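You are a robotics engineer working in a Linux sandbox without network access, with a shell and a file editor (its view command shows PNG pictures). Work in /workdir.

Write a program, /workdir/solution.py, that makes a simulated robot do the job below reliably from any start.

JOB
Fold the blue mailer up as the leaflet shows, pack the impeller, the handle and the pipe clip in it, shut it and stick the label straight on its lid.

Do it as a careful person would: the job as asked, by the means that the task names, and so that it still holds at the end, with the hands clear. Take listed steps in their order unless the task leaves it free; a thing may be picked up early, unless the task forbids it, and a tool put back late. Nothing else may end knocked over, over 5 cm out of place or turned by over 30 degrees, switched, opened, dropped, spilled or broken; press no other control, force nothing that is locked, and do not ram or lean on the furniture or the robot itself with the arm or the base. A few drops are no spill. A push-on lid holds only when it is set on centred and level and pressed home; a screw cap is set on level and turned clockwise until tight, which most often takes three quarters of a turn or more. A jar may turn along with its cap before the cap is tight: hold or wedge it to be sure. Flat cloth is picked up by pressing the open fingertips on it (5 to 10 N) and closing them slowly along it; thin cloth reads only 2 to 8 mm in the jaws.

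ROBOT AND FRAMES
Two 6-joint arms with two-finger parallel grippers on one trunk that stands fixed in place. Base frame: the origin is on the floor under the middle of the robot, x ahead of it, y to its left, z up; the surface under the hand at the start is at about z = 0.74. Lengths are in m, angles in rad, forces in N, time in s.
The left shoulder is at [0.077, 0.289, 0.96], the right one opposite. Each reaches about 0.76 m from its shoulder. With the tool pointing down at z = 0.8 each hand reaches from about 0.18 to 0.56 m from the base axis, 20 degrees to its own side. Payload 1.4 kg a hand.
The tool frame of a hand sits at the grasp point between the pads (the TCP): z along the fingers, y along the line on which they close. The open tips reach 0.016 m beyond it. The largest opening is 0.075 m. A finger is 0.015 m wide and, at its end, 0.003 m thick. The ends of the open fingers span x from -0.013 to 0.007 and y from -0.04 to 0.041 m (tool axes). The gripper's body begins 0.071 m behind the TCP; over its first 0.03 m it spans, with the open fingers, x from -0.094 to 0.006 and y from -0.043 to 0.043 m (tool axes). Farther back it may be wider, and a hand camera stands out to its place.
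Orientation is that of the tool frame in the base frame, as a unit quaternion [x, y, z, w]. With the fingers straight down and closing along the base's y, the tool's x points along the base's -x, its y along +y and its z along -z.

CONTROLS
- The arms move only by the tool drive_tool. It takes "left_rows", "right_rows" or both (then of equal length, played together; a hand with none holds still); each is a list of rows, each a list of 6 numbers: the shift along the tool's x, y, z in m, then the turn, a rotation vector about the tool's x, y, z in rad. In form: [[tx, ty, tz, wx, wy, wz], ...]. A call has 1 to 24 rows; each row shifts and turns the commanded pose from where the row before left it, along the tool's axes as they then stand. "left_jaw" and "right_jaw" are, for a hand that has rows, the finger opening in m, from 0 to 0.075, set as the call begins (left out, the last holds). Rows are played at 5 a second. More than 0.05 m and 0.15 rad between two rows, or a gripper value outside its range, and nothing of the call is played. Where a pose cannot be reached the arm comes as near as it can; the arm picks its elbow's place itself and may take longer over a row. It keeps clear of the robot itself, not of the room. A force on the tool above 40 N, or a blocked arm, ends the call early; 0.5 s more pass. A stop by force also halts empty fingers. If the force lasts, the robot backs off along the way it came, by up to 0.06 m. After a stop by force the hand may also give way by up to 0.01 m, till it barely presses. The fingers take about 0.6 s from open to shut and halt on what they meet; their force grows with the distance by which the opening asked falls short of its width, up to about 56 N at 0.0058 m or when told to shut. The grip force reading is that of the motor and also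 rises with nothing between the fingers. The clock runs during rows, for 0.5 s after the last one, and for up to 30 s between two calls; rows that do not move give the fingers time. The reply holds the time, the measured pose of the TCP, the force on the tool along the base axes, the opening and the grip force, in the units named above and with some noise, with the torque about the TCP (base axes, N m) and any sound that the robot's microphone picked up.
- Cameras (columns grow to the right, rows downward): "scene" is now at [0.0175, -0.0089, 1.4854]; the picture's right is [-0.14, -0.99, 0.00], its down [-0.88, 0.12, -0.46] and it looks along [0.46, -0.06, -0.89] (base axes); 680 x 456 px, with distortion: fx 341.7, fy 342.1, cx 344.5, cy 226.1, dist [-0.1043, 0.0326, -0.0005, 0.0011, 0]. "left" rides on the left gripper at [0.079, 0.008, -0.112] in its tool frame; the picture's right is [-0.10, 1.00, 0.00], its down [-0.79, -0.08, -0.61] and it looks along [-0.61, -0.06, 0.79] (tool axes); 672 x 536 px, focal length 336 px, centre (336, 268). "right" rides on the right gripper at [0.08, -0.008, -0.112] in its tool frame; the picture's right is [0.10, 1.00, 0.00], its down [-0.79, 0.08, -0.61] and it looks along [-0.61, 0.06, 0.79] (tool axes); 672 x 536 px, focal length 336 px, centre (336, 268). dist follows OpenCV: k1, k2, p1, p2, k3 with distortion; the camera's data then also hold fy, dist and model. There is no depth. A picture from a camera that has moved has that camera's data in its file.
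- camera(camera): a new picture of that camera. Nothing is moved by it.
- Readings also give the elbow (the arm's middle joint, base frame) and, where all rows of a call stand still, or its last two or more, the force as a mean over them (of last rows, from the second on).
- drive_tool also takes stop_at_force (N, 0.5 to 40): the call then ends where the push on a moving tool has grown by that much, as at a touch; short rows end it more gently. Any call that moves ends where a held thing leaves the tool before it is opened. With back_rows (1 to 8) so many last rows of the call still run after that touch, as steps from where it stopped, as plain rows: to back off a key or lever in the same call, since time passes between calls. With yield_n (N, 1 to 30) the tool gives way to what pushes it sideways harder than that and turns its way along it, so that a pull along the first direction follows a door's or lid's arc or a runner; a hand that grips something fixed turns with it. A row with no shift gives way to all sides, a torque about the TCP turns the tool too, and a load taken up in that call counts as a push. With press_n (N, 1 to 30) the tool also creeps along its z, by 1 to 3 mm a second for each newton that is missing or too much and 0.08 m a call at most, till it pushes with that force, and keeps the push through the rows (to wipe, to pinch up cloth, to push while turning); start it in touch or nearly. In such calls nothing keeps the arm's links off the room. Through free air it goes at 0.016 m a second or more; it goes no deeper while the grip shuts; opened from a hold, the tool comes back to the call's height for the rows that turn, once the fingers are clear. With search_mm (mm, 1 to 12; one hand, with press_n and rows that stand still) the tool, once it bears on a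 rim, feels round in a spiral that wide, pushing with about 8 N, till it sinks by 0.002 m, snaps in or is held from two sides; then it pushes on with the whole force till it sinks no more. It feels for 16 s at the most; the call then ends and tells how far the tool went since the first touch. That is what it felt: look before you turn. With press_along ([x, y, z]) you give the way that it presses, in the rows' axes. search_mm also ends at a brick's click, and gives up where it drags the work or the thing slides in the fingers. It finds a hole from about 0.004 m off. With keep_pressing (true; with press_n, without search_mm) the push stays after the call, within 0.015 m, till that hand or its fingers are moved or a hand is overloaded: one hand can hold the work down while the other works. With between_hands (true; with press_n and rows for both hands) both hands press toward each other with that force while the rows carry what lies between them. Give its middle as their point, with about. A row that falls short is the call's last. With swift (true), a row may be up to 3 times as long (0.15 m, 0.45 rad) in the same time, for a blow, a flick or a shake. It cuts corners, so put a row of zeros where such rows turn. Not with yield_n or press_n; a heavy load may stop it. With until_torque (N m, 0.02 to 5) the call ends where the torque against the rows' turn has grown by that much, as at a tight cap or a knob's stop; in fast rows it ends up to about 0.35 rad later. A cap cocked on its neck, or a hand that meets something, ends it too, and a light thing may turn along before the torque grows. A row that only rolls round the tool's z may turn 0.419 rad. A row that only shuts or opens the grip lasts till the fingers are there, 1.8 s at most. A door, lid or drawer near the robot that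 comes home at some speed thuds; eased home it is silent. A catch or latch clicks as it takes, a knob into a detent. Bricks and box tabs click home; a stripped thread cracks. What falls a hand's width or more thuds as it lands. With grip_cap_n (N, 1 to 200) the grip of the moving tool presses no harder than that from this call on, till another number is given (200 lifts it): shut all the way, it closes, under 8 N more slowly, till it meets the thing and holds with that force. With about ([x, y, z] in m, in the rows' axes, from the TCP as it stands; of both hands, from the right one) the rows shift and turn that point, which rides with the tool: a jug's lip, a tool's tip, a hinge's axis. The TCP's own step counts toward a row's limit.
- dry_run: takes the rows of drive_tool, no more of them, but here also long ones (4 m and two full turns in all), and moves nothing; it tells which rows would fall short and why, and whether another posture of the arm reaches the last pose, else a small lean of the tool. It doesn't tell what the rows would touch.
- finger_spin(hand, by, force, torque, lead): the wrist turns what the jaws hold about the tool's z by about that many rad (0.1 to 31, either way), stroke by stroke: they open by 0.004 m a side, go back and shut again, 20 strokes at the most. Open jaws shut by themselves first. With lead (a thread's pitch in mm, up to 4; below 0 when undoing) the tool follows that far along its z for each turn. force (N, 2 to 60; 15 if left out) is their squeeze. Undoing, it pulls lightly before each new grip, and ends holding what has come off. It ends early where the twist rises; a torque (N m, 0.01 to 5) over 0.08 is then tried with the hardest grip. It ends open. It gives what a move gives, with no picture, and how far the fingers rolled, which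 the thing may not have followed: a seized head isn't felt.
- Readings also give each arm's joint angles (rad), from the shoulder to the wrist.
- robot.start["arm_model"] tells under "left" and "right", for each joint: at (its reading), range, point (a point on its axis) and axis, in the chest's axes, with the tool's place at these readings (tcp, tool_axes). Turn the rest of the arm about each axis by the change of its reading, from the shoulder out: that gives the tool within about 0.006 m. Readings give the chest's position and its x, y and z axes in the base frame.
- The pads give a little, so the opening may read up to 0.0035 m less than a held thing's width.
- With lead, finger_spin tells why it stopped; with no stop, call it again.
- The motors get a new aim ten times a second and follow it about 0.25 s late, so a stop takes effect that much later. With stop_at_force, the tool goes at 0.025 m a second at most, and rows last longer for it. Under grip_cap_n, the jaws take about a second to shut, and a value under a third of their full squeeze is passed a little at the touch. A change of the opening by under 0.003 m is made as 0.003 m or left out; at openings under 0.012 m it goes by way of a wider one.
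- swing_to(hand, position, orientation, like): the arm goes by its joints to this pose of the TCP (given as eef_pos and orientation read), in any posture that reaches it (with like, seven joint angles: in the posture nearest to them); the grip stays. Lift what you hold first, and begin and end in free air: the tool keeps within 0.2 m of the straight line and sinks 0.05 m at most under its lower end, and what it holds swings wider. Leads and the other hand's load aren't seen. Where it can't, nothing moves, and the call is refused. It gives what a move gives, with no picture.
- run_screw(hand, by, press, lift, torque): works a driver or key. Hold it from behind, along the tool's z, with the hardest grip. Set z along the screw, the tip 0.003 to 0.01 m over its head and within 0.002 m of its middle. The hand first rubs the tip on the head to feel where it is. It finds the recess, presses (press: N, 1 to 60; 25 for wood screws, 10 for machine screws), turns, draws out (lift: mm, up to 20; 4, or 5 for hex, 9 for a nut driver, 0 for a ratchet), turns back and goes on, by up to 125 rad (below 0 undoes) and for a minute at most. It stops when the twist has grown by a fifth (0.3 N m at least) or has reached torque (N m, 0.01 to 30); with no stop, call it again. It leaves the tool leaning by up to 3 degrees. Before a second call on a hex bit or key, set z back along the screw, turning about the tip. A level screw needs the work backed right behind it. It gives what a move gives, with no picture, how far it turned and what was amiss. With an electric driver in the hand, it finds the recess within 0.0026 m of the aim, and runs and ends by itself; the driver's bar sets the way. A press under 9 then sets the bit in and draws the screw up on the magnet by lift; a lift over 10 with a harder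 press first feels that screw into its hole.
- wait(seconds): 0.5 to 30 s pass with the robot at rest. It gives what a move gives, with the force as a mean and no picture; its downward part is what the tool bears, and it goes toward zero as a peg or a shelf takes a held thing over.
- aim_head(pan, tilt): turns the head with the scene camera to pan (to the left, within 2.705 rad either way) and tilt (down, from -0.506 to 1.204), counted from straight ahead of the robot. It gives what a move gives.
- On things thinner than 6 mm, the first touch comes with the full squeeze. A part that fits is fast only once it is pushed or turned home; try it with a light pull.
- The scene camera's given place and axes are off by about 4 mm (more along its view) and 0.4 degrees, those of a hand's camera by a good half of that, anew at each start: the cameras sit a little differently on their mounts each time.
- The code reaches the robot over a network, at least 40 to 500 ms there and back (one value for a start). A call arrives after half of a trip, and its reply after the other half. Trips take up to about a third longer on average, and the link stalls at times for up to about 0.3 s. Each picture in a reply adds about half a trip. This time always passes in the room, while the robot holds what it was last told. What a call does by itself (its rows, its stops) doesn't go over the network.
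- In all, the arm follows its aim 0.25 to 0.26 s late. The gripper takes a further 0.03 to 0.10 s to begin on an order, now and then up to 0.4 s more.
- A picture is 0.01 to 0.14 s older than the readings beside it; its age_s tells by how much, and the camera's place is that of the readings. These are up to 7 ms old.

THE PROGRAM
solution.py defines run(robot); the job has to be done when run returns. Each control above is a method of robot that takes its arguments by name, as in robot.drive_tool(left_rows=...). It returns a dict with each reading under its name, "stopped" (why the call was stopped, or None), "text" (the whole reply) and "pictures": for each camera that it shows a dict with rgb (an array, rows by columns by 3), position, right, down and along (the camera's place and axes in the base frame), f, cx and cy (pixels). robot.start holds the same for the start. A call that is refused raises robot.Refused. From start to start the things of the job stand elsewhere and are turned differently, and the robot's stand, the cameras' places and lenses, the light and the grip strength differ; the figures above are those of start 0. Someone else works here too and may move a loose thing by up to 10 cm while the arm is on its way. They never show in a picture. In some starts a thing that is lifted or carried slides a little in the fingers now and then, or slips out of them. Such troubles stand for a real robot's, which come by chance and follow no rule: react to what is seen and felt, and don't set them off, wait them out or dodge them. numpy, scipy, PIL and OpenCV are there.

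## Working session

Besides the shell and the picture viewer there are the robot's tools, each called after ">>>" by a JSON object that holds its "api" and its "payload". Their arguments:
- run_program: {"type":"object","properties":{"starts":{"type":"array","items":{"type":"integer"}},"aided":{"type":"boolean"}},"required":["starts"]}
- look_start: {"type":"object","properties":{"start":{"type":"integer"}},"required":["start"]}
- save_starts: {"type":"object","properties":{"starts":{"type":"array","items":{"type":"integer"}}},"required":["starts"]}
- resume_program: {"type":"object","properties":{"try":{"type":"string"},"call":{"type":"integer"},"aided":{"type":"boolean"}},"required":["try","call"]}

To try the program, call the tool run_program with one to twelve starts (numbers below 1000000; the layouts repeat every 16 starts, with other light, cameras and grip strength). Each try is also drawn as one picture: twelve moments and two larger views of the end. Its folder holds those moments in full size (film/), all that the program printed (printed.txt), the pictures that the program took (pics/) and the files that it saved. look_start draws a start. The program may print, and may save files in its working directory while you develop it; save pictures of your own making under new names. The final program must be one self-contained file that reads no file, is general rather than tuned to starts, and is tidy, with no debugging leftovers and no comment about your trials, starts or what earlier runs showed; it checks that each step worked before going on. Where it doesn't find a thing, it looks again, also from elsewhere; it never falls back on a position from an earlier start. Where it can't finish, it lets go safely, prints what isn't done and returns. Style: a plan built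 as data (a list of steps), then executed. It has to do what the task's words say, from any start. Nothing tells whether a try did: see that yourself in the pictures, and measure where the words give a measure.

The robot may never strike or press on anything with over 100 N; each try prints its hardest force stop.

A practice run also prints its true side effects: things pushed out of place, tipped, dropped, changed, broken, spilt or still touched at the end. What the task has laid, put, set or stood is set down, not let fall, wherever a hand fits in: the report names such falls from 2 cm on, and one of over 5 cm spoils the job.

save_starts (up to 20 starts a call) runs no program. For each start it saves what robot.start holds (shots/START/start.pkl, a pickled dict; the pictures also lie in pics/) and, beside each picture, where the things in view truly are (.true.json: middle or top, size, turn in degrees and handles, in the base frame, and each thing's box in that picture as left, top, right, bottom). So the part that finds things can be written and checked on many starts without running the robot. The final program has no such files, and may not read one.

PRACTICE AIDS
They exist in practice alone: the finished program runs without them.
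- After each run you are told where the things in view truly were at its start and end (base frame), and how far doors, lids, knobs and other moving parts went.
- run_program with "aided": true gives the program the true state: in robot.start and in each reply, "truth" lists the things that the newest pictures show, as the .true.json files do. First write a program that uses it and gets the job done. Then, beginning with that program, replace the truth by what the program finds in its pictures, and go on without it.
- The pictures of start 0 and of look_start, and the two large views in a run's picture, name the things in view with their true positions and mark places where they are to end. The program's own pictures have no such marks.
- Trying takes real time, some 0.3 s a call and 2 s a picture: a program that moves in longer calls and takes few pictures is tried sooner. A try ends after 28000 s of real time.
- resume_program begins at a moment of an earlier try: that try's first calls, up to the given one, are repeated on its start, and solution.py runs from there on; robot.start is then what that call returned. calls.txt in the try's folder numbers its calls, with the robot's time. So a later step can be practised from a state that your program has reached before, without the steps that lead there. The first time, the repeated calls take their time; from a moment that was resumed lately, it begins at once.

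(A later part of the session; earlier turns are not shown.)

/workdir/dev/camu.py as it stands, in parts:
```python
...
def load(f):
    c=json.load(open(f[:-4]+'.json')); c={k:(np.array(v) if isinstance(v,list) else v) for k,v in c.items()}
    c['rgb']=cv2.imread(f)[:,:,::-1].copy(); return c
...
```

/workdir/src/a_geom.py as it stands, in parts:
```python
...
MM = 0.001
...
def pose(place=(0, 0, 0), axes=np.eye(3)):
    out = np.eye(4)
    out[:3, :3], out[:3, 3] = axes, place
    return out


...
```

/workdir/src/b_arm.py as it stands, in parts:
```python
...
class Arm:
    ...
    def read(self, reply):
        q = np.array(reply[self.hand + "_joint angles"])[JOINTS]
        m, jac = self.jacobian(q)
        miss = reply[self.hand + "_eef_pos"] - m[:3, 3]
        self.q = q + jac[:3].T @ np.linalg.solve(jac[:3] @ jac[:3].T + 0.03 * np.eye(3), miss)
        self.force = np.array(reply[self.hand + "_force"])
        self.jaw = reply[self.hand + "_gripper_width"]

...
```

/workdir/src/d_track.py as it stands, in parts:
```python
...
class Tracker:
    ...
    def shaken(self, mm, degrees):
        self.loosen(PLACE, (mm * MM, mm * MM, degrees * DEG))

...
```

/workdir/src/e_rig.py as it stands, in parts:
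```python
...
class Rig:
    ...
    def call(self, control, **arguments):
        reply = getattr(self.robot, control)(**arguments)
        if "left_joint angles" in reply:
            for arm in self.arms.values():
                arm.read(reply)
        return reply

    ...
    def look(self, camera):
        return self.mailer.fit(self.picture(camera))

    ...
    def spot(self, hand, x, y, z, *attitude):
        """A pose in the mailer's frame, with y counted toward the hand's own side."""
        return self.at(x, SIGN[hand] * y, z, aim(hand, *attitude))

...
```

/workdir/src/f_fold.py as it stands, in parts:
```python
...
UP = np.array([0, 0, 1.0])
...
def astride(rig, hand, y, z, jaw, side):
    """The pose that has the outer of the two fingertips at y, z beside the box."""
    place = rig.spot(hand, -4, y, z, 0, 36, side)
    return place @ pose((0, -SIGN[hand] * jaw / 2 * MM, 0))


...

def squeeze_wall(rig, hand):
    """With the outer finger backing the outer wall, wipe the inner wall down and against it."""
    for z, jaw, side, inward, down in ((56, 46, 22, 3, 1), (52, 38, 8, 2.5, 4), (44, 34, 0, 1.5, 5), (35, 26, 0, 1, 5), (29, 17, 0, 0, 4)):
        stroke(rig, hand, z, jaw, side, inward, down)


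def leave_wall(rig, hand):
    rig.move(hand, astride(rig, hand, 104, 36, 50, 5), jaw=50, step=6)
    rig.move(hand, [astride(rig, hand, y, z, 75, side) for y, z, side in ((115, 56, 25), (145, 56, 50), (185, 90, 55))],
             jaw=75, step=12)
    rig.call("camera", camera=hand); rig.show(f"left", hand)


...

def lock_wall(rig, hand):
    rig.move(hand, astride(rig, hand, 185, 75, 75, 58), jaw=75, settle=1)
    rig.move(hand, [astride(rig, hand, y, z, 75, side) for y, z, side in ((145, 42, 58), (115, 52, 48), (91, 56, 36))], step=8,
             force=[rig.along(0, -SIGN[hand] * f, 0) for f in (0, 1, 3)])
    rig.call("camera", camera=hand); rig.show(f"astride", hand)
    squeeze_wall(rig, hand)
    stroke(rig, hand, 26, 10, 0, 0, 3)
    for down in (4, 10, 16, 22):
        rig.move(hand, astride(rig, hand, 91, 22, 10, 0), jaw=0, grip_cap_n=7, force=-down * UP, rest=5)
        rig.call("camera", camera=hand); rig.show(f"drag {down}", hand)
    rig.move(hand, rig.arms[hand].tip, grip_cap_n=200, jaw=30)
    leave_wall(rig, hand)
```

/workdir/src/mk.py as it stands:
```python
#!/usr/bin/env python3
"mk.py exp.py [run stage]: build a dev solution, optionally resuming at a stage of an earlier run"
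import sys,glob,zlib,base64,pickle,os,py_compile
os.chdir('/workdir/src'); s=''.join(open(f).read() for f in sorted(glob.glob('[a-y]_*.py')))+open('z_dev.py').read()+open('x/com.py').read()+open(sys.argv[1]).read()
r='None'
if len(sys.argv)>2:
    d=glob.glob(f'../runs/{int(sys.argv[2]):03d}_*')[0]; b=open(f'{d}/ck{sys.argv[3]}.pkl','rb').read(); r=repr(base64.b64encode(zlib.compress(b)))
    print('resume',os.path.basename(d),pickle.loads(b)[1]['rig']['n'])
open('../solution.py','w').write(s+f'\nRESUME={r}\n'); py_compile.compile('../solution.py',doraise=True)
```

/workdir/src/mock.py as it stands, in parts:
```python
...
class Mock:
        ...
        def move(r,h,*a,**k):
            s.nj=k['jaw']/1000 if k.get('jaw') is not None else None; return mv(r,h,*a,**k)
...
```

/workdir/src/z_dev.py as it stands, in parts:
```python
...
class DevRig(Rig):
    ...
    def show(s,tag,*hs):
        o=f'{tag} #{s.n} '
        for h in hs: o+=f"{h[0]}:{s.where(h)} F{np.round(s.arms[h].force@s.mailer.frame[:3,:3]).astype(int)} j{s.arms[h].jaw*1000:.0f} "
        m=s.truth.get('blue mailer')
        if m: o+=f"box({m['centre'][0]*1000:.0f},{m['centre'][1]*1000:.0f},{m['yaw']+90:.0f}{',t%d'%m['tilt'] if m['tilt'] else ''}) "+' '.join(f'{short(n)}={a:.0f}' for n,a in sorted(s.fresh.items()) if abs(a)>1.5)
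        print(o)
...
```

View /workdir/runs/051_start11/film.png

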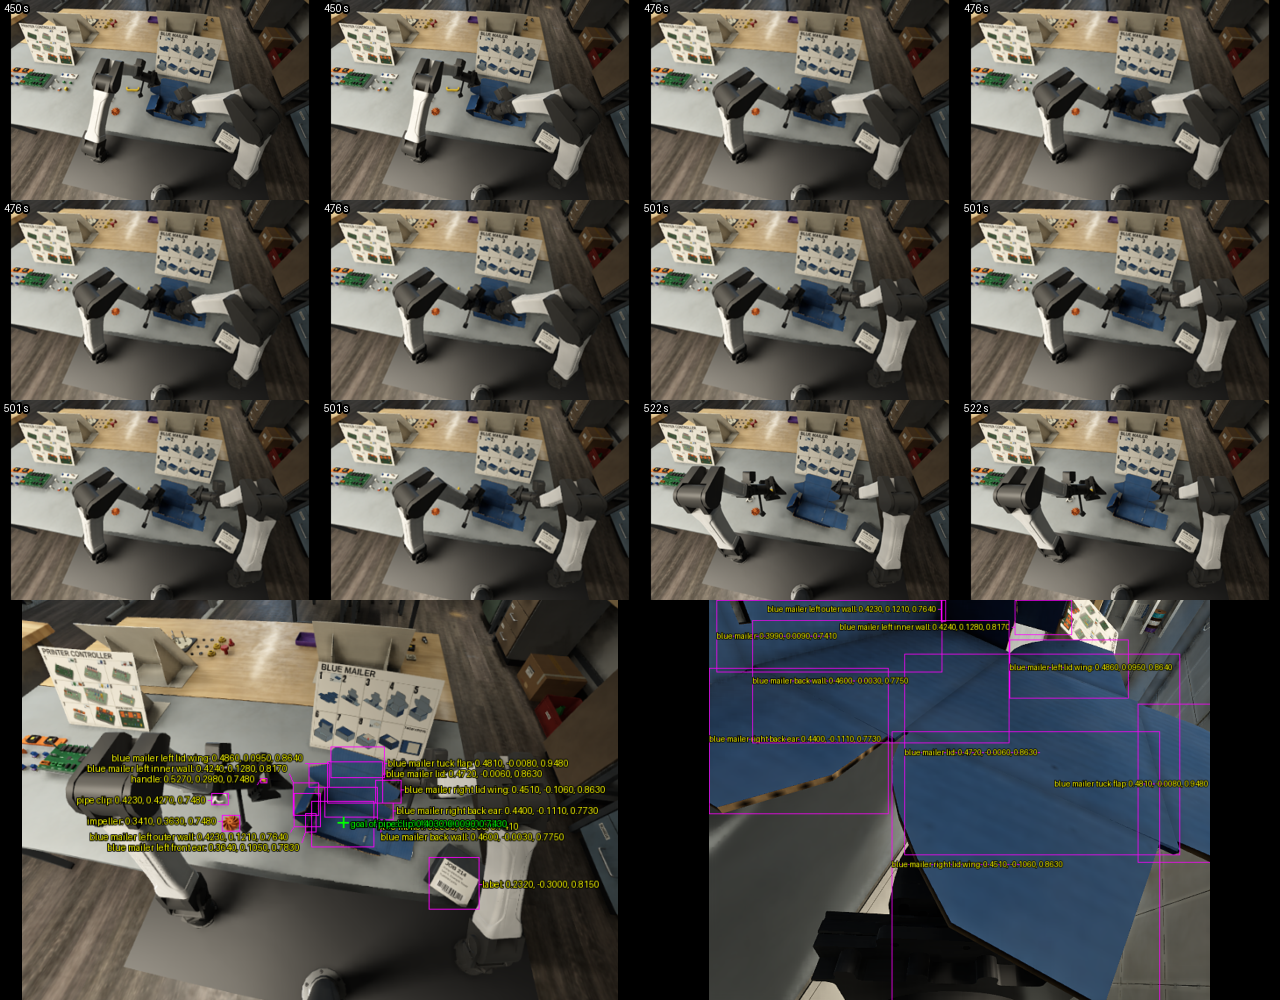

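```bash
cd /workdir/runs; cat 044*/printed.txt | cut -c1-190 | head -40; cat 046*/printed.txt | cut -c1-190 | head -24; cat ../dev/g2.py; cat ../dev/geo.py
```

```text
== 4 raise_back left @74 t=141.9
   arc 69 now 66 b-5 #76 l:[106.1  58.4  98.3] F[-5  0  2] j0 box(390,21,-6) back=64 lw=22 lid=4
   arc 79 now 80 b-1 #78 l:[ 81.1  51.  111.3] F[ 3  0 -3] j0 box(390,21,-6) back=77 lw=22 lid=4
   arc 85 now 85 b2 #80 l:[ 71.7  49.6 116.2] F[ 7  2 -2] j0 box(390,21,-6) back=82 lw=22 lid=4
   arc 88 now 89 b4 #82 l:[ 65.5  50.1 118.3] F[ 8  3 -2] j0 box(390,21,-6) back=86 lw=22 lid=4
  arc 88 now 89 b4 shift[ 0.4 -0.8  1.2] #82 l:[ 65.5  50.1 118.3] F[ 8  3 -2] j0 box(390,21,-6) back=86 lw=22 lid=4
  look88 right 126/144 d [3.9 2.3 3.7]
hold #92 r:[   5.4 -151.9   -1.3] F[ 0 -1 25] j0 box(390,21,-6) back=42 lw=22
   arc 62 now 62 b1 #94 l:[114.7  54.  100.2] F[-6 -3  2] j0 box(390,21,-6,t1) back=62 lw=22
   arc 84 now 84 b-6 #96 l:[ 73.5  51.4 107.9] F[ 8  2 -3] j0 box(390,21,-6) back=82 lw=22 lid=2
   arc 106 now 106 b2 #98 l:[ 30.8  51.9 113.8] F[ 6  2 -1] j0 box(390,21,-6) back=104 lw=22 lid=4
   arc 128 now 128 b2 #100 l:[-9.  51.4 96.4] F[ 6  1 -2] j0 box(390,21,-6) back=126 lw=22 lid=4
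   arc 142 now 139 b-1 #102 l:[-25.2  51.7  79.6] F[5 1 0] j0 box(390,21,-6) back=136 lbe=-2 lw=22 lid=6 rbe=-2
   arc 146 now 144 b-1 #104 l:[-30.4  51.7  73.1] F[7 1 1] j0 box(390,21,-6) back=139 lbe=-6 lw=22 lid=9 rbe=-6
   arc 149 now 146 b-1 #106 l:[-33.7  50.3  68.4] F[6 1 1] j0 box(390,21,-6) back=141 lbe=-9 lw=22 lid=11 rbe=-9
   arc 151 now 151 b-2 #108 l:[-38.1  50.7  61.1] F[2 0 5] j0 box(390,21,-6) back=143 lbe=-14 lw=22 lid=15 rbe=-14
  arc 151 now 151 b-2 shift[-8.4  2.7 -5.1] #108 l:[-38.1  50.7  61.1] F[2 0 5] j0 box(390,21,-6) back=143 lbe=-14 lw=22 lid=15 rbe=-14
  measure back likely 87 -> 88.4+-0.6 true 85.0 est(387,21,-6) #112 box(390,21,-6) back=85 lbe=-5 lw=22 lid=5 rbe=-5
== 5 raise_front right @117 t=225.3
  !! 120 stopped in row 22 (right hand): the arm was blocked (arm near the robot's body); the commanded pose is now the measured one ['stops so far: 1', "stopped in row 22 (right hand): the 
EXC Trouble("the move was cut short: stopped in row 22 (right hand): the arm was blocked (arm near the robot's body); the commanded pose is now the measured one") [('raise_front', 843), ('mo
== 6 hold_front right @140 t=281.0
  look143 right 85/114 d [-1.   0.6  0.2]
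  look148 right 53/94 d [-1.4  3.6  1.8]
held #149 r:[-56.3 -23.9  39.7] F[-3 -1  3] j2 box(396,22,-7) back=67 front=90 lw=22 lid=3 rbe=-5
== 7 fold_ear left back @149 t=293.5
  look152 left 115/175 d [ 0.5 -0.6  2.5]
   arc 12 now 13 b-2 #156 l:[ 65.9 122.2  32.9] F[ 5  2 -2] j0 box(396,22,-7) back=82 front=90 lbe=4 lw=22
   arc 35 now 35 b-1 #158 l:[ 53.4 119.   40.4] F[ 4  3 -3] j0 box(395,22,-6) back=92 front=90 lbe=9 lw=22
   arc 57 now 51 b0 #160 l:[ 45.5 114.4  46.2] F[ 4  4 -3] j0 box(394,22,-6) back=96 front=90 lbe=14 lw=22
   arc 73 now 63 b-3 #162 l:[ 42.4 106.6  47.2] F[ 5  3 -2] j0 box(391,23,-6) back=96 front=91 lbe=19 lw=22
   arc 85 now 73 b-5 #164 l:[ 42.  100.   48.4] F[ 4  3 -2] j0 box(390,23,-6) back=96 front=91 lbe=20 lw=22
   arc 95 now 79 b-6 #166 l:[41.5 96.4 48.1] F[ 6  6 -2] j0 box(389,23,-6) back=96 front=92 lbe=24 lw=22
   arc 101 now 87 b-8 #168 l:[40.8 91.5 46.8] F[3 8 5] j0 box(388,21,-6) back=95 front=92 lbe=27 lw=22
   arc 109 now 99 b-8 #170 l:[40.2 84.7 46.7] F[ 3 10  4] j0 box(385,17,-7) back=95 front=94 lbe=30 lw=22
   arc 121 now 126 b-10 #172 l:[45.9 71.7 46.6] F[-1  9  4] j0 box(383,12,-9) back=94 front=94 lbe=32 lw=22
   arc 139 now 149 b-7 #174 l:[51.8 60.  45.7] F[1 9 5] j0 box(383,10,-10) back=94 front=94 lbe=32 lw=22
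  arc 139 now 149 b-7 shift[-25.  -19.2  -0.4] #174 l:[51.8 60.  45.7] F[1 9 5] j0 box(383,10,-10) back=94 front=94 lbe=32 lw=22
  measure left back ear likely 86 -> None true 16.2 est(391,22,-6) #178 box(380,16,-6) back=85 front=94 lbe=16 lw=22
EXC Trouble("the left back ear can't be seen") [('fold_ear', 897), ('set_crease', 770)]
"clearance checks in the terms of solution.py"
import sys,os; sys.path[:0]=['/workdir','/workdir/dev']; os.chdir('/workdir/dev')
import geo,numpy as np,cv2,solution as S
from solution import aim,pose,about,sin,cos
def P(x,y,z,R): return pose(np.array([x,y,z])/1000,R)
def F(x=0.35,y=0.02,yaw=0): return pose((x,y,0.74),about('z',yaw))
def save(d): cv2.imwrite('/tmp/m.png',np.hstack(d))
check=geo.check
import itertools
ARM={h:S.Arm(h,geo.S0) for h in S.HANDS}
def pd(fr,Pw,skip=()):
    "min distance of points to each convex panel (approx outside corners)"
    o={}
    for n,M in fr.items():
        if n in skip: continue
        p=S.PANELS[n]; Q=(Pw[:,:3]-M[:3,3])@M[:3,:3]; e=np.maximum((Q@p.normals.T-p.reach).max(1),0)
        o[n]=(np.hypot(e,Q[:,2])-0.0015-(Pw[:,3] if Pw.shape[1]>3 else 0))
    return o
NAME={''.join(w[0] for w in n.split()) if ' ' in n else n:n for n in S.CREASES}
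def frames(Fm,ang):
    a={NAME[k]:v for k,v in ang.items()}
    return S.panel_poses(Fm,[a.get(n,0)*S.DEG for n in S.CREASES])
def iks(h,M,q=None):
    a=ARM[h]; d=M[:2,3]-[0.06,0.3*S.SIGN[h]]
    for q0 in([] if q is None else [q])+[np.array([-np.arctan2(d[1],d[0]),0.5,1.5,1.0,1.57,r]) for r in(0,1.4,-1.4)]:
        r=solve(a,M,q0)
        if r is not None: return r
def solve(a,target,q):
    w=np.array([1,1,1,.2,.2,.2]); last=9
    for k in range(25):
        m,jac=a.jacobian(q,S.TIP); miss=w*np.r_[target[:3,3]-m[:3,3],cv2.Rodrigues(target[:3,:3]@m[:3,:3].T)[0].ravel()]; e=np.linalg.norm(miss)
        if e<3e-4: return q
        if k>5 and e>0.93*last: return None
        last=e; jac=w[:,None]*jac; st=np.linalg.solve(jac.T@jac+1e-4*np.eye(6),jac.T@miss)
        q=np.clip(q+st*min(1,0.6/np.abs(st).max()),*(a.limits+[0.03,-0.03]).T)
def handclear(h,M,jaw,fr,extra=None):
    Pw,l=geo.cloud(h,M,jaw); Q=Pw[l>0]; ll=l[l>0]; out={'plate':geo.plate(Pw).min()-0.012,'table':Pw[l>1,2].min()-0.743}
    dep=((M[:3,3]-Q)@M[:3,2]); k=np.where(ll==1,np.clip(0.07/np.maximum(dep,0.02),1,3),1)
    for n,d in pd(fr,Q).items(): out[n]=(d*k).min()
    if TIPS[0]: Z=Pw[l==0]; Z=Z[(M[:3,3]-Z)@M[:3,2]>0.007]; out['tip']=min(d.min() for d in pd(fr,Z).values())*6+0.006
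    c=S.carry(M,np.array([-0.03,0,-0.09]))
    if (S.first_hit(fr,c,Q[ll>1][::3])<1).any() or any((S.first_hit(fr,S.carry(M,np.array([0,sg*jaw/2,0.0])),Q[(ll==1)&(sg*((Q-M[:3,3])@M[:3,1])>0)][::2])<1).any() for sg in(1,-1)): out['cross']=-0.02
    if extra: out['x']=extra(Pw)
    return out
def body(h,M,jaw,q=None):
    q=iks(h,M,q); return (None,None) if q is None else (q,geo.full(h,M,q,jaw))
FORCE=[0]; TIPS=[0]
def score(h,Fm,samples,R,others=None,floor=-1,extra=None):
    worst=(1,''); Ms=[Fm@P(*s[0],R) for s in samples]; frs=[s[3] for s in samples]
    for M,s,fr in zip(Ms,samples,frs):
        worst=min(worst,*[(v,k) for k,v in handclear(h,M,s[2]/1000,fr,extra).items()])
        if worst[0]<floor: return worst
    q=None
    for i,(M,s,fr) in enumerate(zip(Ms,samples,frs)):
        q=iks(h,M,q)
        if q is None: return(-1,'ik')
        L=geo.links(h,q); worst=min(worst,(geo.margin(h,q)/10-0.003,'joint'),(geo.plate(L[:,:3]).min()-0.045,'lplate'),*[(d.min(),'L'+n) for n,d in pd(fr,L).items()])
        if FORCE[0]:
            a=ARM[h]; qc=q+a.jacobian(q,S.TIP)[1][:3].T@np.array([0,0,-FORCE[0]])/S.STIFFNESS; C=geo.full(h,a.chain(qc)[0]@S.TIP,qc,s[2]/1000)
            worst=min(worst,((geo.plate(C[:,:3])-C[:,3]).min()-0.013,'cplate'))
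        if others is not None:
            A=geo.full(h,M,q,s[2]/1000)
            for B in others: worst=min(worst,(geo.armarm(A[::2],B[::2])-0.015,'arm'))
        if worst[0]<floor: return worst
    return worst
def best(h,Fms,samples,others=None,H=range(-90,181,22),L=range(-30,71,14),Sd=range(-70,81,15),top=4,tag='',extra=None):
    "samples: (xyz, angles, jaw); others: list of (pose in mailer frame, jaw mm) of the other hand"
    Fms=Fms if isinstance(Fms,list) else [Fms]
    pre=[]
    for Fm in Fms:
        ob=None
        if others:
            ob=[body(S.OTHER[h],Fm@M,j/1000)[1] for M,j in others]
            if any(b is None for b in ob): print(tag,'other hand unreachable'); return
        pre.append((Fm,[(*s,frames(Fm,s[1])) for s in samples],ob))
    def sc(o,floor):
        w=(1,'')
        for Fm,ss,ob in pre:
            w=min(w,score(h,Fm,ss,aim(h,*o),ob,floor,extra))
            if w[0]<floor: break
        return w
    res=[]; floor=-0.012
    G=list(itertools.product(H,L,Sd)); np.random.default_rng(0).shuffle(G)
    for o in G:
        w=sc(o,floor)
        if w[0]>=floor: res.append((w,tuple(o))); res.sort(reverse=True); floor=max(floor,res[min(len(res)-1,25)][0][0] if len(res)>25 else -1)
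    out=[]
    for w,o in res:
        if any(np.linalg.norm(S.turn_of(aim(h,*o).T@aim(h,*p)))<0.6 for _,p in out): continue
        for st in(8,4):
            for _ in range(6):
                c=[tuple(np.add(o,st*sg*np.eye(3,dtype=int)[k])) for k in range(3) for sg in(1,-1)]
                c=[p for p in c if min(H)<=p[0]<=max(H) and min(L)<=p[1]<=max(L) and min(Sd)<=p[2]<=max(Sd)]
                w2,o2=max((sc(p,w[0]),p) for p in c)
                if w2[0]<=w[0]+1e-4: break
                w,o=w2,o2
        out.append((w,o))
        if len(out)>=top: break
    print(tag,' | '.join(f'{tuple(map(int,o))} {w[0]*1e3:.0f} {w[1]}' for w,o in sorted(out,reverse=True)),flush=True)
def rate(h,Fm,samples,o,others=None):
    ob=[body(S.OTHER[h],Fm@M,j/1000)[1] for M,j in others] if others else None
    w=score(h,Fm,[(*s,frames(Fm,s[1])) for s in samples],aim(h,*o) if len(np.shape(o))==1 else o,ob); return f'{w[0]*1e3:.0f} {w[1]}'
def onback(a,r,y,off=5): return (56.5+r*cos(a)+off*sin(a),y,1.5+r*sin(a)-off*cos(a))
def onfront(a,r,y,off=4): return (-56.5-r*cos(a)-off*sin(a),y,1.5+r*sin(a)-off*cos(a))
def onear(end,side,a,r=38,z=40,off=5): return (end*(56.5+off*cos(a)-r*sin(a)),side*(85+r*cos(a)+off*sin(a)),z)
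"offline geometry: hand cloud, mailer panels, clearances, wireframe views"
import pickle,cv2
from kin0 import *
exec(open('lib1.py').read().split('class Arm')[0])
S0=pickle.load(open('/workdir/shots/0/start.pkl','rb')); K={h:Kin(S0['arm_model'][h]) for h in('left','right')}
def boxpts(lo,hi,d=0.012):
    g=[np.linspace(a,b,max(2,int((b-a)/d)+1)) for a,b in zip(lo,hi)]; P=np.array(np.meshgrid(*g)).reshape(3,-1).T
    return P[((P==lo)|(P==hi)).any(1)]
import functools
@functools.cache
def hand(h,jaw=0):
    "points in the tip frame, labels 0 tip end,1 finger,2 body,3 camera"
    o=[];l=[]
    for d in np.r_[0:0.02:0.004,0.02:0.072:0.008]:
        x0=max(-0.094,-0.003-1.25*d); 
        for x in np.linspace(x0,0.007,max(3,int((0.007-x0)/0.006))):
            th=0.003+0.27*d
            for y in(jaw/2,jaw/2+th):
                for s in(1,-1): o.append([x,s*y,0.016-d]); l.append(0 if d<0.022 else 1)
    B=[boxpts([-0.094,-0.043,-0.088],[0.006,0.043,-0.066])]
    a=np.arange(16)*np.pi/8; B.append(np.array([[-0.044+0.03*np.cos(t),0.03*np.sin(t),z] for t in a for z in np.arange(-0.1,-0.16,-0.012)]))
    cy=0.008 if h=='left' else -0.008; C=boxpts([-0.021,-0.021,-0.025],[0.021,0.021,0.002])@ry(-37.7).T+[0.079,cy,-0.112]
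    C=np.vstack([C,np.linspace([0.0,cy,-0.13],[0.075,cy,-0.13],8)])
    B=np.vstack(B); return np.vstack([o,B,C])-TIP,np.r_[l,[2]*len(B),[3]*len(C)]
def links(h,q):
    p,R,Pj,A=K[h].fk(q,True); o=[]
    for a,b,r in((Pj[1],Pj[2],0.04),(Pj[2],Pj[3],0.035),(Pj[3],Pj[4],0.035),(Pj[4],Pj[5],0.032)):
        o+=[[*x,r] for x in np.linspace(a,b,max(2,int(np.linalg.norm(b-a)/0.03)))]
    o+=[[*(Pj[4]+A[4]*t),0.036] for t in(-0.022,0.022)]+[[*(Pj[3]+A[3]*t),0.038] for t in(-0.03,0.03)]
    return np.array(o)
def ik(h,M,q=None):
    M=M@T(-TIP); best=None
    d=M[:2,3]-[0.06,0.3 if h=='left' else -0.3]
    for q0 in([] if q is None else [q])+[[-np.arctan2(d[1],d[0]),0.5,1.5,1.0,1.57,r] for r in(0,1.5,-1.5)]:
        q1,e=K[h].ik(M[:3,3],M[:3,:3],q0)
        if best is None or e<best[1]: best=(q1,e)
        if e<1e-4: break
    return best
def margin(h,q): return np.minimum(q-K[h].rng[:,0],K[h].rng[:,1]-q).min()
# panels: name: (parent, hinge point, hinge axis, outline mm)
def _panels():
    o={'base':(None,None,None,[(-56.5,-88.4),(56.5,-88.4),(56.5,88.4),(-56.5,88.4)]),
    'front':('base',(-56.5,0),(0,1),[(-56.5,-85),(-56.5,85),(-124,85),(-124,10),(-116,6),(-114,0),(-116,-6),(-124,-10),(-124,-85)]),
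    'back':('base',(56.5,0),(0,-1),[(56.5,-85),(124.5,-85),(124.5,85),(56.5,85)]),
    'lid':('back',(124.5,0),(0,-1),[(124.5,-77.5),(234.3,-77.5),(234.3,77.5),(124.5,77.5)]),
    'tuck':('lid',(234.3,0),(0,-1),[(234.3,-72.6),(276,-72.6),(290,-66.7),(295.8,-52.6),(295.8,52.6),(290,66.7),(276,72.6),(234.3,72.6)])}
    for s,n in((1,'L'),(-1,'R')):
        m=lambda p:[(x,s*y) for x,y in p]; ear=[(60,85),(121,85),(121,111),(106,137),(60,137)]
        o['outer'+n]=('base',(0,s*88.4),(s,0),m([(-58,88.4),(58,88.4),(58,156.5),(-58,156.5)]))
        o['top'+n]=('outer'+n,(0,s*156.5),(s,0),m([(-54,156.5),(54,156.5),(54,163.2),(-54,163.2)]))
        o['inner'+n]=('top'+n,(0,s*163.2),(s,0),m([(-53.7,163.2),(53.7,163.2),(51,228.5),(-51,228.5)]))
        o['fear'+n]=('front',(0,s*85),(s,0),m([(-x,y) for x,y in ear])); o['bear'+n]=('back',(0,s*85),(s,0),m(ear))
        o['wing'+n]=('lid',(0,s*77.5),(s,0),m([(126,77.5),(226.6,77.5),(207,135.7),(172,135.7),(153,120),(137,101)]))
    return o
PAN=_panels()
def pframes(ang,F=np.eye(4)):
    o={}
    for n,(par,p,a,_) in PAN.items():
        if par is None: o[n]=F@T((0,0,0.0015)); continue
        p=np.array([*p,0])/1000; o[n]=o[par]@T(p,rotv(np.array([*a,0])*ang.get(n,0)*D))@T(-p)
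    return o
def pdist(n,M,Pw):
    Q=(Pw-M[:3,3])@M[:3,:3]; V=np.array(PAN[n][3])/1000; E=np.roll(V,-1,0)-V; d=Q[:,None,:2]-V
    t=np.clip((d*E).sum(2)/(E*E).sum(1),0,1); e=np.linalg.norm(d-t[...,None]*E,axis=2).min(1)
    cr=((V[:,1]>Q[:,None,1])!=(V[:,1]+E[:,1]>Q[:,None,1]))&(d[...,0]<E[:,0]*d[...,1]/np.where(E[:,1]==0,1e-9,E[:,1]))
    return np.hypot(np.where(cr.sum(1)%2,0,e),Q[:,2])-0.0015
def cloud(h,M,jaw=0):
    P,l=hand(h,jaw); return P@M[:3,:3].T+M[:3,3],l
def plate(P): return np.hypot(np.maximum(P[:,0]-0.16,0),np.maximum(P[:,2]-0.848,0))
def armarm(A,B):
    from scipy.spatial.distance import cdist
    return (cdist(A[:,:3],B[:,:3])-A[:,3:]-B[:,3]).min()
def full(h,M,q,jaw=0):
    P,l=cloud(h,M,jaw); return np.vstack([np.c_[P,np.zeros(len(P))],links(h,q)])
def check(F,ang,hands,tag='',draw=None,quiet=False):
    "hands: {h:(pose in mailer frame,jaw)}"
    fr=pframes(ang,F); s=tag; A={}; worst=1
    for h,(M,jaw) in hands.items():
        M=F@M; q,e=ik(h,M); P,l=cloud(h,M,jaw); A[h]=full(h,M,q,jaw); Lk=links(h,q)
        ds={n:min(pdist(n,fr[n],P[l>0]).min(),(pdist(n,fr[n],Lk[:,:3])-Lk[:,3]).min()) for n in PAN}
        s+=f" |{h[0]} {'IK!%.3f'%e if e>1e-3 else 'm%.2f'%margin(h,q)} pl{plate(P).min()*1e3:.0f} tb{(P[l>1,2].min()-0.74)*1e3:.0f} "+' '.join(f'{n}{d*1e3:.0f}' for n,d in ds.items() if d<0.010)
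    if len(A)==2: s+=f" |aa{armarm(*A.values())*1e3:.0f}"
    if not quiet: print(s)
    if draw is not None: draw.append(view(F,fr,A,tag))
def view(F,fr,A,tag,sc=900):
    ims=[]
    for u,v in(([0,-1,0],[-1,0,0]),([0,-1,0],[0,0,-1]),([1,0,0],[0,0,-1])):
        im=np.full((380 if v[0] else 270,520,3),255,np.uint8); f=lambda P:np.int32(np.c_[(P-F[:3,3])@u*sc+260,(P-F[:3,3])@v*sc+255])
        for n,M in fr.items(): cv2.polylines(im,[f(np.c_[np.array(PAN[n][3])/1000,np.zeros(len(PAN[n][3]))]@M[:3,:3].T+M[:3,3])],True,(200,80,0),1)
        for (h,a) in A.items():
            for p,r in zip(f(a[:,:3]),a[:,3]): cv2.circle(im,tuple(map(int,p)),int(r*sc),(0,0,200) if h=='left' else (0,130,0),1)
        cv2.putText(im,tag,(3,12),0,0.45,(0,0,0),1); ims.append(im)
    return np.vstack(ims)
def Pm(x,y,z,R): return T(np.array([x,y,z])/1000,R)
if __name__=='__main__':
    import re
    R=pickle.load(open('../runs/017_start14/res.pkl','rb')); out=[]
    for r in R:
        m=re.search(r'\(row (\d+): ([^;]*); short by ([\d.]+) m',r[-1])
        if not m or 'would meet' not in m[2]: continue
        k,s=int(m[1]),float(m[3])
        if r[0]=='plate': out.append(round(plate(cloud('right',T((0.32-0.01*(k-2)+s,-0.1,r[1]),ori(*r[2])))[0]).min()*1e3))
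        else:
            M=T((r[4],-0.15+0.01*(k-2)-s,0.8),ori(*r[3])); ML=T(*K['left'].fk(r[1]))@T(TIP)
            out.append(('a',round(1e3*armarm(full('right',M,ik('right',M)[0]),full('left',ML,r[1])))))
    print([o for o in out if type(o)!=tuple]);print([o[1] for o in out if type(o)==tuple])
```

```bash
cd /workdir/src; python3 - <<'E'
s=open('f_fold.py').read()
s=s.replace("((56, 46, 22, 3, 1), (52, 38, 8, 2.5, 4), (44, 34, 0, 1.5, 5), (35, 26, 0, 1, 5), (29, 17, 0, 0, 4))",
"((57, 48, 26, 4, 1), (56, 38, 14, 4, 3), (52, 32, 2, 4, 3), (44, 27, 0, 3.5, 3), (36, 19, 0, 3, 3), (30, 11, 0, 2, 3))")
s=s.replace("""    squeeze_wall(rig, hand)
    leave_wall(rig, hand)


def lock""","""

def lock""")
open('f_fold.py','w').write(s)
E
cat > x/x6.py <<'E'
def carry_box(rig,hand,dx,dy):
    g=rig.arms[hand].goal; t0=rig.arms[hand].tip
    rig.move(hand,pose((dx*MM,dy*MM,0))@g,step=8,force=-2*UP,settle=1)
    rig.move(hand,rig.arms[hand].goal,force=-4*UP)
    rig.mailer.x[:2]+=(rig.arms[hand].tip-t0)[:2,3]; rig.mailer.shaken(4,2); rig.look(hand); rig.look('scene'); rig.show('carried',hand)
def t3(rig,hand):
    squeeze_wall(rig,hand)
    for down in (3,12):
        rig.move(hand, astride(rig, hand, 91, 26, 10, 0), jaw=0, grip_cap_n=7, force=-down * UP, rest=5)
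        rig.call("camera", camera=hand); rig.show(f"drag {down}", hand)
def t4(rig,hand):
    rig.move(hand, rig.arms[hand].tip, grip_cap_n=200, jaw=30)
    leave_wall(rig, hand)
def away(rig,h): rig.move(h,rig.spot(h,-60,150,170,45,20,0)); rig.move(h,rig.spot(h,-20,220,190,0,10,20))
DEV=[(stop,)]*6+[(away,'right'),(hold_front,'left'),(carry_box,'left',0,62),(fold_ear,'right','back'),(fold_ear,'right','front'),(right_back,'right'),(curl_wall,'right'),(t3,'right'),(t4,'right'),(stop,)]
E
./mk.py x/x6.py 45 6 && python3 mock.py 11
```

```text
resume 045_start11 140
== 6 away right @140
== 7 hold_front left @142 l:front -3@145-146(-71,25,37) l:cross -20@145-146(-77,25,34)
== 8 carry_box left 0 62 @149 l:front -2@149-149(-57,33,39) l:cross -20@149-150(-57,33,39)
== 9 fold_ear right back @153 r:cross -20@156-166(69,-124,17) r:right wing 3@163-164(32,-56,24) r:right back ear -3@166-166(30,-58,24)
== 10 fold_ear right front @169 r:cross -20@172-182(-54,-125,37) r:right front ear -4@182-182(-20,-67,37)
== 11 right_back right @185 r:right wing -4@186-191(75,-60,93) r:cross -20@186-191(91,-60,88)
== 12 curl_wall right @192 l:front -4@194-196(-57,30,51) l:cross -20@194-196(-57,27,43)
== 13 t3 right @201 r:carm 10@201-207(-4,-75,53) r:cross -20@207-215(-4,-78,44) r:right front ear -2@209-215(-4,-79,41)
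== 14 t4 right @217
== 15 stop @221
```

```bash
cd /workdir/src; sed -i "s/(hold_front,'left')/(hold_front,'left',38)/" x/x6.py; ./mk.py x/x6.py 45 6 && python3 mock.py 11
```

```text
resume 045_start11 140
== 6 away right @140
== 7 hold_front left 38 @142 l:front -3@145-146(-71,38,37) l:cross -20@145-146(-77,38,34)
== 8 carry_box left 0 62 @149 l:front -2@149-149(-57,46,39) l:cross -20@149-150(-57,46,39) l:left front ear 2@149-149(-59,61,39)
== 9 fold_ear right back @153 r:cross -20@156-166(69,-124,17) r:right wing 3@163-164(32,-56,24) r:right back ear -3@166-166(30,-58,24)
== 10 fold_ear right front @169 r:cross -20@172-182(-54,-125,37) r:right front ear -4@182-182(-20,-67,37)
== 11 right_back right @185 r:right wing -4@186-191(75,-60,93) r:cross -20@186-191(91,-60,88)
== 12 curl_wall right @192 l:front -4@194-196(-57,38,39) l:cross -20@194-196(-57,40,43)
== 13 t3 right @201 r:cross -20@207-215(-4,-78,44) r:right front ear -2@209-215(-4,-79,41)
== 14 t4 right @217
== 15 stop @221
```

>>> {"api": "resume_program", "payload": {"try": "045_start11", "call": 140, "aided": true}}

```text
start 11: the program ran to its end; ended at 357 s after 37 calls; force stops 1, the hardest at 48 N; side effects: wp label is still touched; wp mailer front is still touched; picture: runs/052_start11/film.png
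truly, at the start (base frame, m): blue mailer middle [0.256, 0.042, 0.741], turned -98.0 degrees; impeller middle [0.341, 0.363, 0.748], turned -130.0 degrees; blue mailer inside top [0.26, 0.042, 0.743], turned -98.0 degrees; handle middle [0.527, 0.298, 0.748], turned 97.0 degrees; pipe clip middle [0.423, 0.427, 0.748], turned 170.0 degrees; label middle [0.232, -0.3, 0.815], turned -119.0 degrees; label feeder middle [0.264, -0.319, 0.777], turned -119.0 degrees; blue mailer right lid wing middle [0.419, -0.084, 0.741], turned to 0.0 degrees (shut 90.0, open 0.0); blue mailer right inner wall middle [0.228, -0.152, 0.741], turned to 0.0 degrees (shut 90.0, open 0.0); blue mailer right back ear middle [0.329, -0.079, 0.741], turned to 0.0 degrees (shut 90.0, open 0.0); blue mailer right wall top middle [0.234, -0.116, 0.741], turned to 0.0 degrees (shut 90.0, open 0.0); blue mailer right outer wall middle [0.239, -0.079, 0.741], turned to -0.0 degrees (shut 90.0, open 0.0); blue mailer lid middle [0.434, 0.017, 0.741], turned to -0.0 degrees (shut 90.0, open 0.0); blue mailer tuck flap middle [0.518, 0.006, 0.741], turned to -0.0 degrees (shut 90.0, open 0.0); blue mailer back wall middle [0.346, 0.03, 0.741], turned to -0.0 degrees (shut 90.0, open 0.0); blue mailer left inner wall middle [0.283, 0.237, 0.741], turned to 0.0 degrees (shut 90.0, open 0.0)
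truly, at the end (base frame, m): blue mailer middle [0.389, 0.083, 0.742], turned -95.0 degrees; impeller middle [0.341, 0.363, 0.748], turned -130.0 degrees; blue mailer inside top [0.393, 0.083, 0.743], turned -95.0 degrees; pipe clip middle [0.423, 0.427, 0.748], turned 170.0 degrees; label middle [0.232, -0.3, 0.814], turned -119.0 degrees; blue mailer front wall middle [0.334, 0.089, 0.775], turned to 91.3 degrees (shut 90.0, open 0.0); blue mailer left front ear middle [0.344, 0.198, 0.774], turned to -0.0 degrees (shut 90.0, open 0.0); blue mailer right front ear middle [0.324, -0.021, 0.774], turned to 1.2 degrees (shut 90.0, open 0.0); blue mailer right inner wall middle [0.371, -0.112, 0.742], turned to -0.0 degrees (shut 90.0, open 0.0); blue mailer right wall top middle [0.374, -0.076, 0.742], turned to 0.4 degrees (shut 90.0, open 0.0); blue mailer left outer wall middle [0.401, 0.205, 0.742], turned to 0.1 degrees (shut 90.0, open 0.0); blue mailer right outer wall middle [0.378, -0.039, 0.742], turned to 0.0 degrees (shut 90.0, open 0.0); blue mailer left wall top middle [0.404, 0.242, 0.742], turned to 0.1 degrees (shut 90.0, open 0.0); blue mailer back wall middle [0.46, 0.077, 0.773], turned to 65.5 degrees (shut 90.0, open 0.0); blue mailer left back ear middle [0.471, 0.186, 0.77], turned to -5.3 degrees (shut 90.0, open 0.0); blue mailer left inner wall middle [0.408, 0.279, 0.742], turned to -0.0 degrees (shut 90.0, open 0.0)
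truly, parts that move: blue mailer right lid wing turns from 90 (shut) to 0 (open) degrees: 0 at the start, 0 to 0.1 on the way, 0.1 at the end; blue mailer right inner wall turns from 90 (shut) to 0 (open) degrees: 0 at the start, 0 to 0 on the way, -0 at the end; blue mailer right back ear turns from 90 (shut) to 0 (open) degrees: 0 at the start, -5.4 to 139 on the way, 80.6 at the end; blue mailer right wall top turns from 90 (shut) to 0 (open) degrees: 0 at the start, 0 to 0.5 on the way, 0.4 at the end; blue mailer right outer wall turns from 90 (shut) to 0 (open) degrees: -0 at the start, -0 to 0.4 on the way, 0 at the end; blue mailer lid turns from 90 (shut) to 0 (open) degrees: -0 at the start, -0 to 3 on the way, 3 at the end; blue mailer tuck flap turns from 90 (shut) to 0 (open) degrees: -0 at the start, -0 to -0 on the way, -0 at the end; blue mailer back wall turns from 90 (shut) to 0 (open) degrees: -0 at the start, -0 to 79.4 on the way, 65.5 at the end
== 6 away right @140 t=281.0
== 7 hold_front left 38 @142 t=287.6
  look145 left 68/131 d [ 0.8 -0.8 -0.9]
  look150 left 31/91 d [ 0.8  3.  -1.5]
held #151 l:[-54.7  45.3  35.7] F[-4  0  2] j2 box(398,15,-6) back=71 front=89 lbe=-5 lw=22 lid=3
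== 8 carry_box left 0 62 @151 t=303.0
  look155 left 50/99 d [-3.8  2.2  0.7]
carried #156 l:[-58.4  46.9  37.2] F[-2 -2  2] j2 box(394,77,-6) back=71 front=89 lbe=-5 lw=22 lid=3
== 9 fold_ear right back @156 t=309.6
  look159 right 95/215 d [ 1.5 -1.   2.8]
  arc 147 now 149 b1 shift[-3.2  0.4 -1.5] #169 r:[ 33.8 -53.1  26. ] F[-2 -3  3] j0 box(389,83,-5) back=69 front=91 lid=3 rbe=139
  measure right back ear likely 85 -> 85.4+-1.0 true 80.6 est(392,77,-6) #172 box(389,83,-5) front=91 rbe=81
== 10 fold_ear right front @173 t=349.0
  look176 right 245/340 d [0.2 1.4 0.7]
  !! 177 stopped in row 2 (right hand): the force on the tool passed its limit at 48 N (the readings are from after the stop); the commanded pose is now the measured one ['stops so far: 1, the hardest at 48 N', 'stopped in row 2 (right hand): the force on the tool passed its limit at 48 N (the readings are from after the stop); the commanded pose is now the measured one']
EXC Trouble('the move was cut short: stopped in row 2 (right hand): the force on the tool passed its limit at 48 N (the readings are from after the stop); the commanded pose is now the measured one') [('fold_ear', 903), ('move', 629), ('play', 612)]
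```

```bash
cd /workdir/src; sed -i "s/(fold_ear,'right','back'),(fold_ear,'right','front')/(fold_ear,'right','back'),(carry_box,'left',10,28),(fold_ear,'right','front')/" x/x6.py; ./mk.py x/x6.py 52 10 && python3 mock.py 11; python3 - <<'E'
import json,glob
for n in range(16):
    t={}
    for f in glob.glob(f'/workdir/shots/{n}/pics/*.true.json'):
        j=json.load(open(f)); t.update({x['name']:x for x in(j if isinstance(j,list) else j['things'])})
    print(n,*[f"{k[-6:]}({t[k]['centre'][0]*1e3:.0f},{t[k]['centre'][1]*1e3:.0f},{t[k]['yaw']+(90 if k in('blue mailer','label feeder') else 0):.0f})" for k in('blue mailer','label feeder','impeller','handle','pipe clip') if k in t])
E
```

```text
resume 052_start11 173
== 10 carry_box left 10 28 @173 l:front -3@173-173(-55,52,39)
== 11 fold_ear right front @177 r:cross -20@180-190(-54,-125,37) r:right front ear -4@190-190(-20,-67,37)
== 12 right_back right @193 r:right wing -4@193-200(71,-60,94) r:cross -20@193-200(114,-60,76)
== 13 curl_wall right @201
== 14 t3 right @210 r:cross -20@216-224(-4,-77,44) r:right front ear -2@218-224(-4,-79,41)
== 15 t4 right @226
== 16 stop @230
0 mailer(395,-120,22) peller(401,254,-122) handle(273,150,-152) e clip(431,106,1)
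1 mailer(305,-21,-22) peller(258,278,-168) handle(361,253,154) e clip(545,149,-111)
2 mailer(491,-5,-62) feeder(309,-376,-7) peller(389,212,159) handle(272,103,155) e clip(468,338,-101)
3 mailer(396,-176,-7) peller(326,134,138) handle(576,87,37) e clip(463,238,154)
4 mailer(387,-105,-27) feeder(381,-391,-3) peller(372,144,-23) handle(475,181,29) e clip(334,232,53)
5 mailer(327,-83,-14) peller(507,85,26) handle(430,287,113) e clip(514,286,140)
6 mailer(298,-40,-13) peller(482,77,-128) handle(444,295,140) e clip(552,167,65)
7 mailer(322,-21,-57) peller(215,322,-173) handle(400,290,112) e clip(520,246,114)
8 mailer(389,-215,25) peller(295,108,57) handle(472,91,-36) e clip(343,243,-4)
9 mailer(331,40,-4) peller(332,407,144) handle(434,305,166) e clip(331,327,-89)
10 mailer(331,-155,-24) peller(284,184,34) handle(396,206,20) e clip(441,113,-170)
11 mailer(256,42,-8) feeder(264,-319,-29) peller(341,363,-130) handle(527,298,97) e clip(423,427,170)
12 mailer(272,47,-27) peller(475,272,91) handle(223,278,-165) e clip(334,328,-176)
13 mailer(436,-102,29) peller(325,299,6) handle(377,190,14) e clip(589,167,-139)
14 mailer(254,-45,2) peller(457,253,74) handle(560,296,-159) e clip(363,233,-2)
15 mailer(582,-53,188) feeder(426,-289,8) peller(429,315,42) handle(537,282,-20) e clip(353,228,-85)
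```

>>> {"api": "resume_program", "payload": {"try": "052_start11", "call": 173, "aided": true}}

```text
start 11: the program ran to its end; ended at 467 s after 62 calls; force stops 0; side effects: wp mailer front is still touched; picture: runs/053_start11/film.png
truly, at the start (base frame, m): blue mailer middle [0.256, 0.042, 0.741], turned -98.0 degrees; impeller middle [0.341, 0.363, 0.748], turned -130.0 degrees; blue mailer inside top [0.26, 0.042, 0.743], turned -98.0 degrees; handle middle [0.527, 0.298, 0.748], turned 97.0 degrees; pipe clip middle [0.423, 0.427, 0.748], turned 170.0 degrees; label middle [0.232, -0.3, 0.815], turned -119.0 degrees; label feeder middle [0.264, -0.319, 0.777], turned -119.0 degrees; blue mailer right lid wing middle [0.419, -0.084, 0.741], turned to 0.0 degrees (shut 90.0, open 0.0); blue mailer right inner wall middle [0.228, -0.152, 0.741], turned to 0.0 degrees (shut 90.0, open 0.0); blue mailer right back ear middle [0.329, -0.079, 0.741], turned to 0.0 degrees (shut 90.0, open 0.0); blue mailer right wall top middle [0.234, -0.116, 0.741], turned to 0.0 degrees (shut 90.0, open 0.0); blue mailer right outer wall middle [0.239, -0.079, 0.741], turned to -0.0 degrees (shut 90.0, open 0.0); blue mailer lid middle [0.434, 0.017, 0.741], turned to -0.0 degrees (shut 90.0, open 0.0); blue mailer tuck flap middle [0.518, 0.006, 0.741], turned to -0.0 degrees (shut 90.0, open 0.0); blue mailer back wall middle [0.346, 0.03, 0.741], turned to -0.0 degrees (shut 90.0, open 0.0); blue mailer left inner wall middle [0.283, 0.237, 0.741], turned to 0.0 degrees (shut 90.0, open 0.0)
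truly, at the end (base frame, m): blue mailer middle [0.409, 0.106, 0.742], turned -95.0 degrees; impeller middle [0.341, 0.363, 0.748], turned -130.0 degrees; blue mailer inside top [0.413, 0.105, 0.743], turned -95.0 degrees; pipe clip middle [0.423, 0.427, 0.748], turned 170.0 degrees; label middle [0.232, -0.3, 0.815], turned -119.0 degrees; blue mailer front wall middle [0.353, 0.111, 0.776], turned to 89.5 degrees (shut 90.0, open 0.0); blue mailer left front ear middle [0.362, 0.221, 0.774], turned to 0.0 degrees (shut 90.0, open 0.0); blue mailer right wall top middle [0.398, -0.026, 0.797], turned to 52.3 degrees (shut 90.0, open 0.0); blue mailer right inner wall middle [0.4, 0.002, 0.82], turned to 43.3 degrees (shut 90.0, open 0.0); blue mailer left outer wall middle [0.42, 0.228, 0.742], turned to 0.5 degrees (shut 90.0, open 0.0); blue mailer right lid wing middle [0.465, -0.001, 0.865], turned to 1.4 degrees (shut 90.0, open 0.0); blue mailer right outer wall middle [0.4, -0.004, 0.768], turned to 49.3 degrees (shut 90.0, open 0.0); blue mailer back wall middle [0.469, 0.101, 0.776], turned to 83.9 degrees (shut 90.0, open 0.0); blue mailer right front ear middle [0.37, 0.024, 0.775], turned to 89.4 degrees (shut 90.0, open 0.0); blue mailer left wall top middle [0.423, 0.265, 0.742], turned to 1.2 degrees (shut 90.0, open 0.0); blue mailer left back ear middle [0.481, 0.21, 0.774], turned to -5.3 degrees (shut 90.0, open 0.0)
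truly, parts that move: blue mailer right lid wing turns from 90 (shut) to 0 (open) degrees: 0 at the start, 0 to 8.2 on the way, 1.4 at the end; blue mailer right inner wall turns from 90 (shut) to 0 (open) degrees: 0 at the start, 0 to 76 on the way, 43.3 at the end; blue mailer right back ear turns from 90 (shut) to 0 (open) degrees: 0 at the start, -5.4 to 139 on the way, 89 at the end; blue mailer right wall top turns from 90 (shut) to 0 (open) degrees: 0 at the start, 0 to 91.2 on the way, 52.3 at the end; blue mailer right outer wall turns from 90 (shut) to 0 (open) degrees: -0 at the start, -0 to 90.4 on the way, 49.3 at the end; blue mailer lid turns from 90 (shut) to 0 (open) degrees: -0 at the start, -0 to 4.7 on the way, 4.1 at the end; blue mailer tuck flap turns from 90 (shut) to 0 (open) degrees: -0 at the start, -0 to -0 on the way, -0 at the end; blue mailer back wall turns from 90 (shut) to 0 (open) degrees: -0 at the start, -0 to 92.5 on the way, 83.9 at the end
== 10 carry_box left 10 28 @173 t=349.0
  look177 left 27/71 d [ 2.8 -1.3  1. ]
carried #178 l:[-60.   45.1  38.1] F[-3  1  4] j2 box(404,106,-6) back=66 front=90 rbe=81
== 11 fold_ear right front @178 t=353.5
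  arc 148 now 150 b-1 shift[ 1.2 -0.7 -1.8] #192 r:[-30.8 -54.2  36.1] F[-2 -3  1] j0 box(413,105,-6) back=66 front=88 rbe=81 rfe=151
  measure right front ear likely 86 -> None true 90.2 est(410,104,-6) #196 box(413,105,-6) back=66 front=88 rbe=81 rfe=90
== 12 right_back right @197 t=397.4
  arc 96 now 96 b-1 shift[ 4.  -0.9  7.2] #201 r:[ 53.5 -58.4  93.9] F[ 5  0 -3] j0 box(410,105,-6) back=92 front=89 lw=22 lid=5 rbe=81 rfe=90 rw=8
== 13 curl_wall right @204 t=417.6
up #212 r:[ -4.3 -94.8 121.6] F[ 0 -2 -3] j0 box(408,105,-6) back=82 front=89 rbe=88 rfe=90 ri=5 ro=81 rt=6
== 14 t3 right @214 t=438.4
stroke 57 48 #216 r:[ -2.2 -57.1  81.5] F[-3 -7  4] j48 box(409,107,-5) front=90 lid=4 rbe=90 rfe=90 ri=12 ro=90 rt=59
stroke 56 38 #218 r:[ -2.5 -59.4  72.1] F[-3 -8  4] j38 box(409,108,-5) back=82 front=90 rbe=90 rfe=90 ri=24 ro=90 rt=70
stroke 52 32 #220 r:[ -2.7 -60.9  66. ] F[-3 -7  5] j32 box(409,108,-5) back=83 front=90 rbe=90 rfe=90 ri=36 ro=90 rt=78
stroke 44 27 #222 r:[ -0.9 -63.4  59.2] F[-2 -7  6] j27 box(409,108,-5) back=84 front=90 rbe=90 rfe=90 ri=45 ro=90 rt=87
  !! 223 stopped in row 3 (right hand): the held thing left the tool; the commanded pose is now the measured one ['stopped in row 3 (right hand): the held thing left the tool; the commanded pose is now the measured one']
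stroke 36 19 #225 r:[  0.4 -68.2  47.7] F[-1 -2  6] j18 box(409,108,-5) back=84 front=90 lid=4 rbe=90 rfe=90 ri=71 ro=90 rt=91
stroke 30 11 #227 r:[  1.8 -70.   47. ] F[-2 -1 12] j16 box(410,109,-5) back=84 front=90 lid=4 rbe=90 rfe=90 ri=76 ro=90 rt=89
drag 3 #229 r:[  2.6 -71.1  45.6] F[-2 -2 13] j16 box(410,109,-5) back=84 front=90 lid=4 rbe=89 rfe=90 ri=76 ro=90 rt=89
drag 12 #231 r:[  0.7 -71.   38.5] F[-3  0 16] j18 box(410,109,-5) back=84 front=90 lid=4 rbe=89 rfe=90 ri=75 ro=89 rt=90
== 15 t4 right @231 t=458.4
left #235 r:[  -5.7 -163.   120.9] F[ 2  3 -3] j75 box(409,106,-5) back=84 front=90 lbe=-5 rfe=89 ri=43 ro=49 rt=52
== 16 stop @235 t=466.1
```

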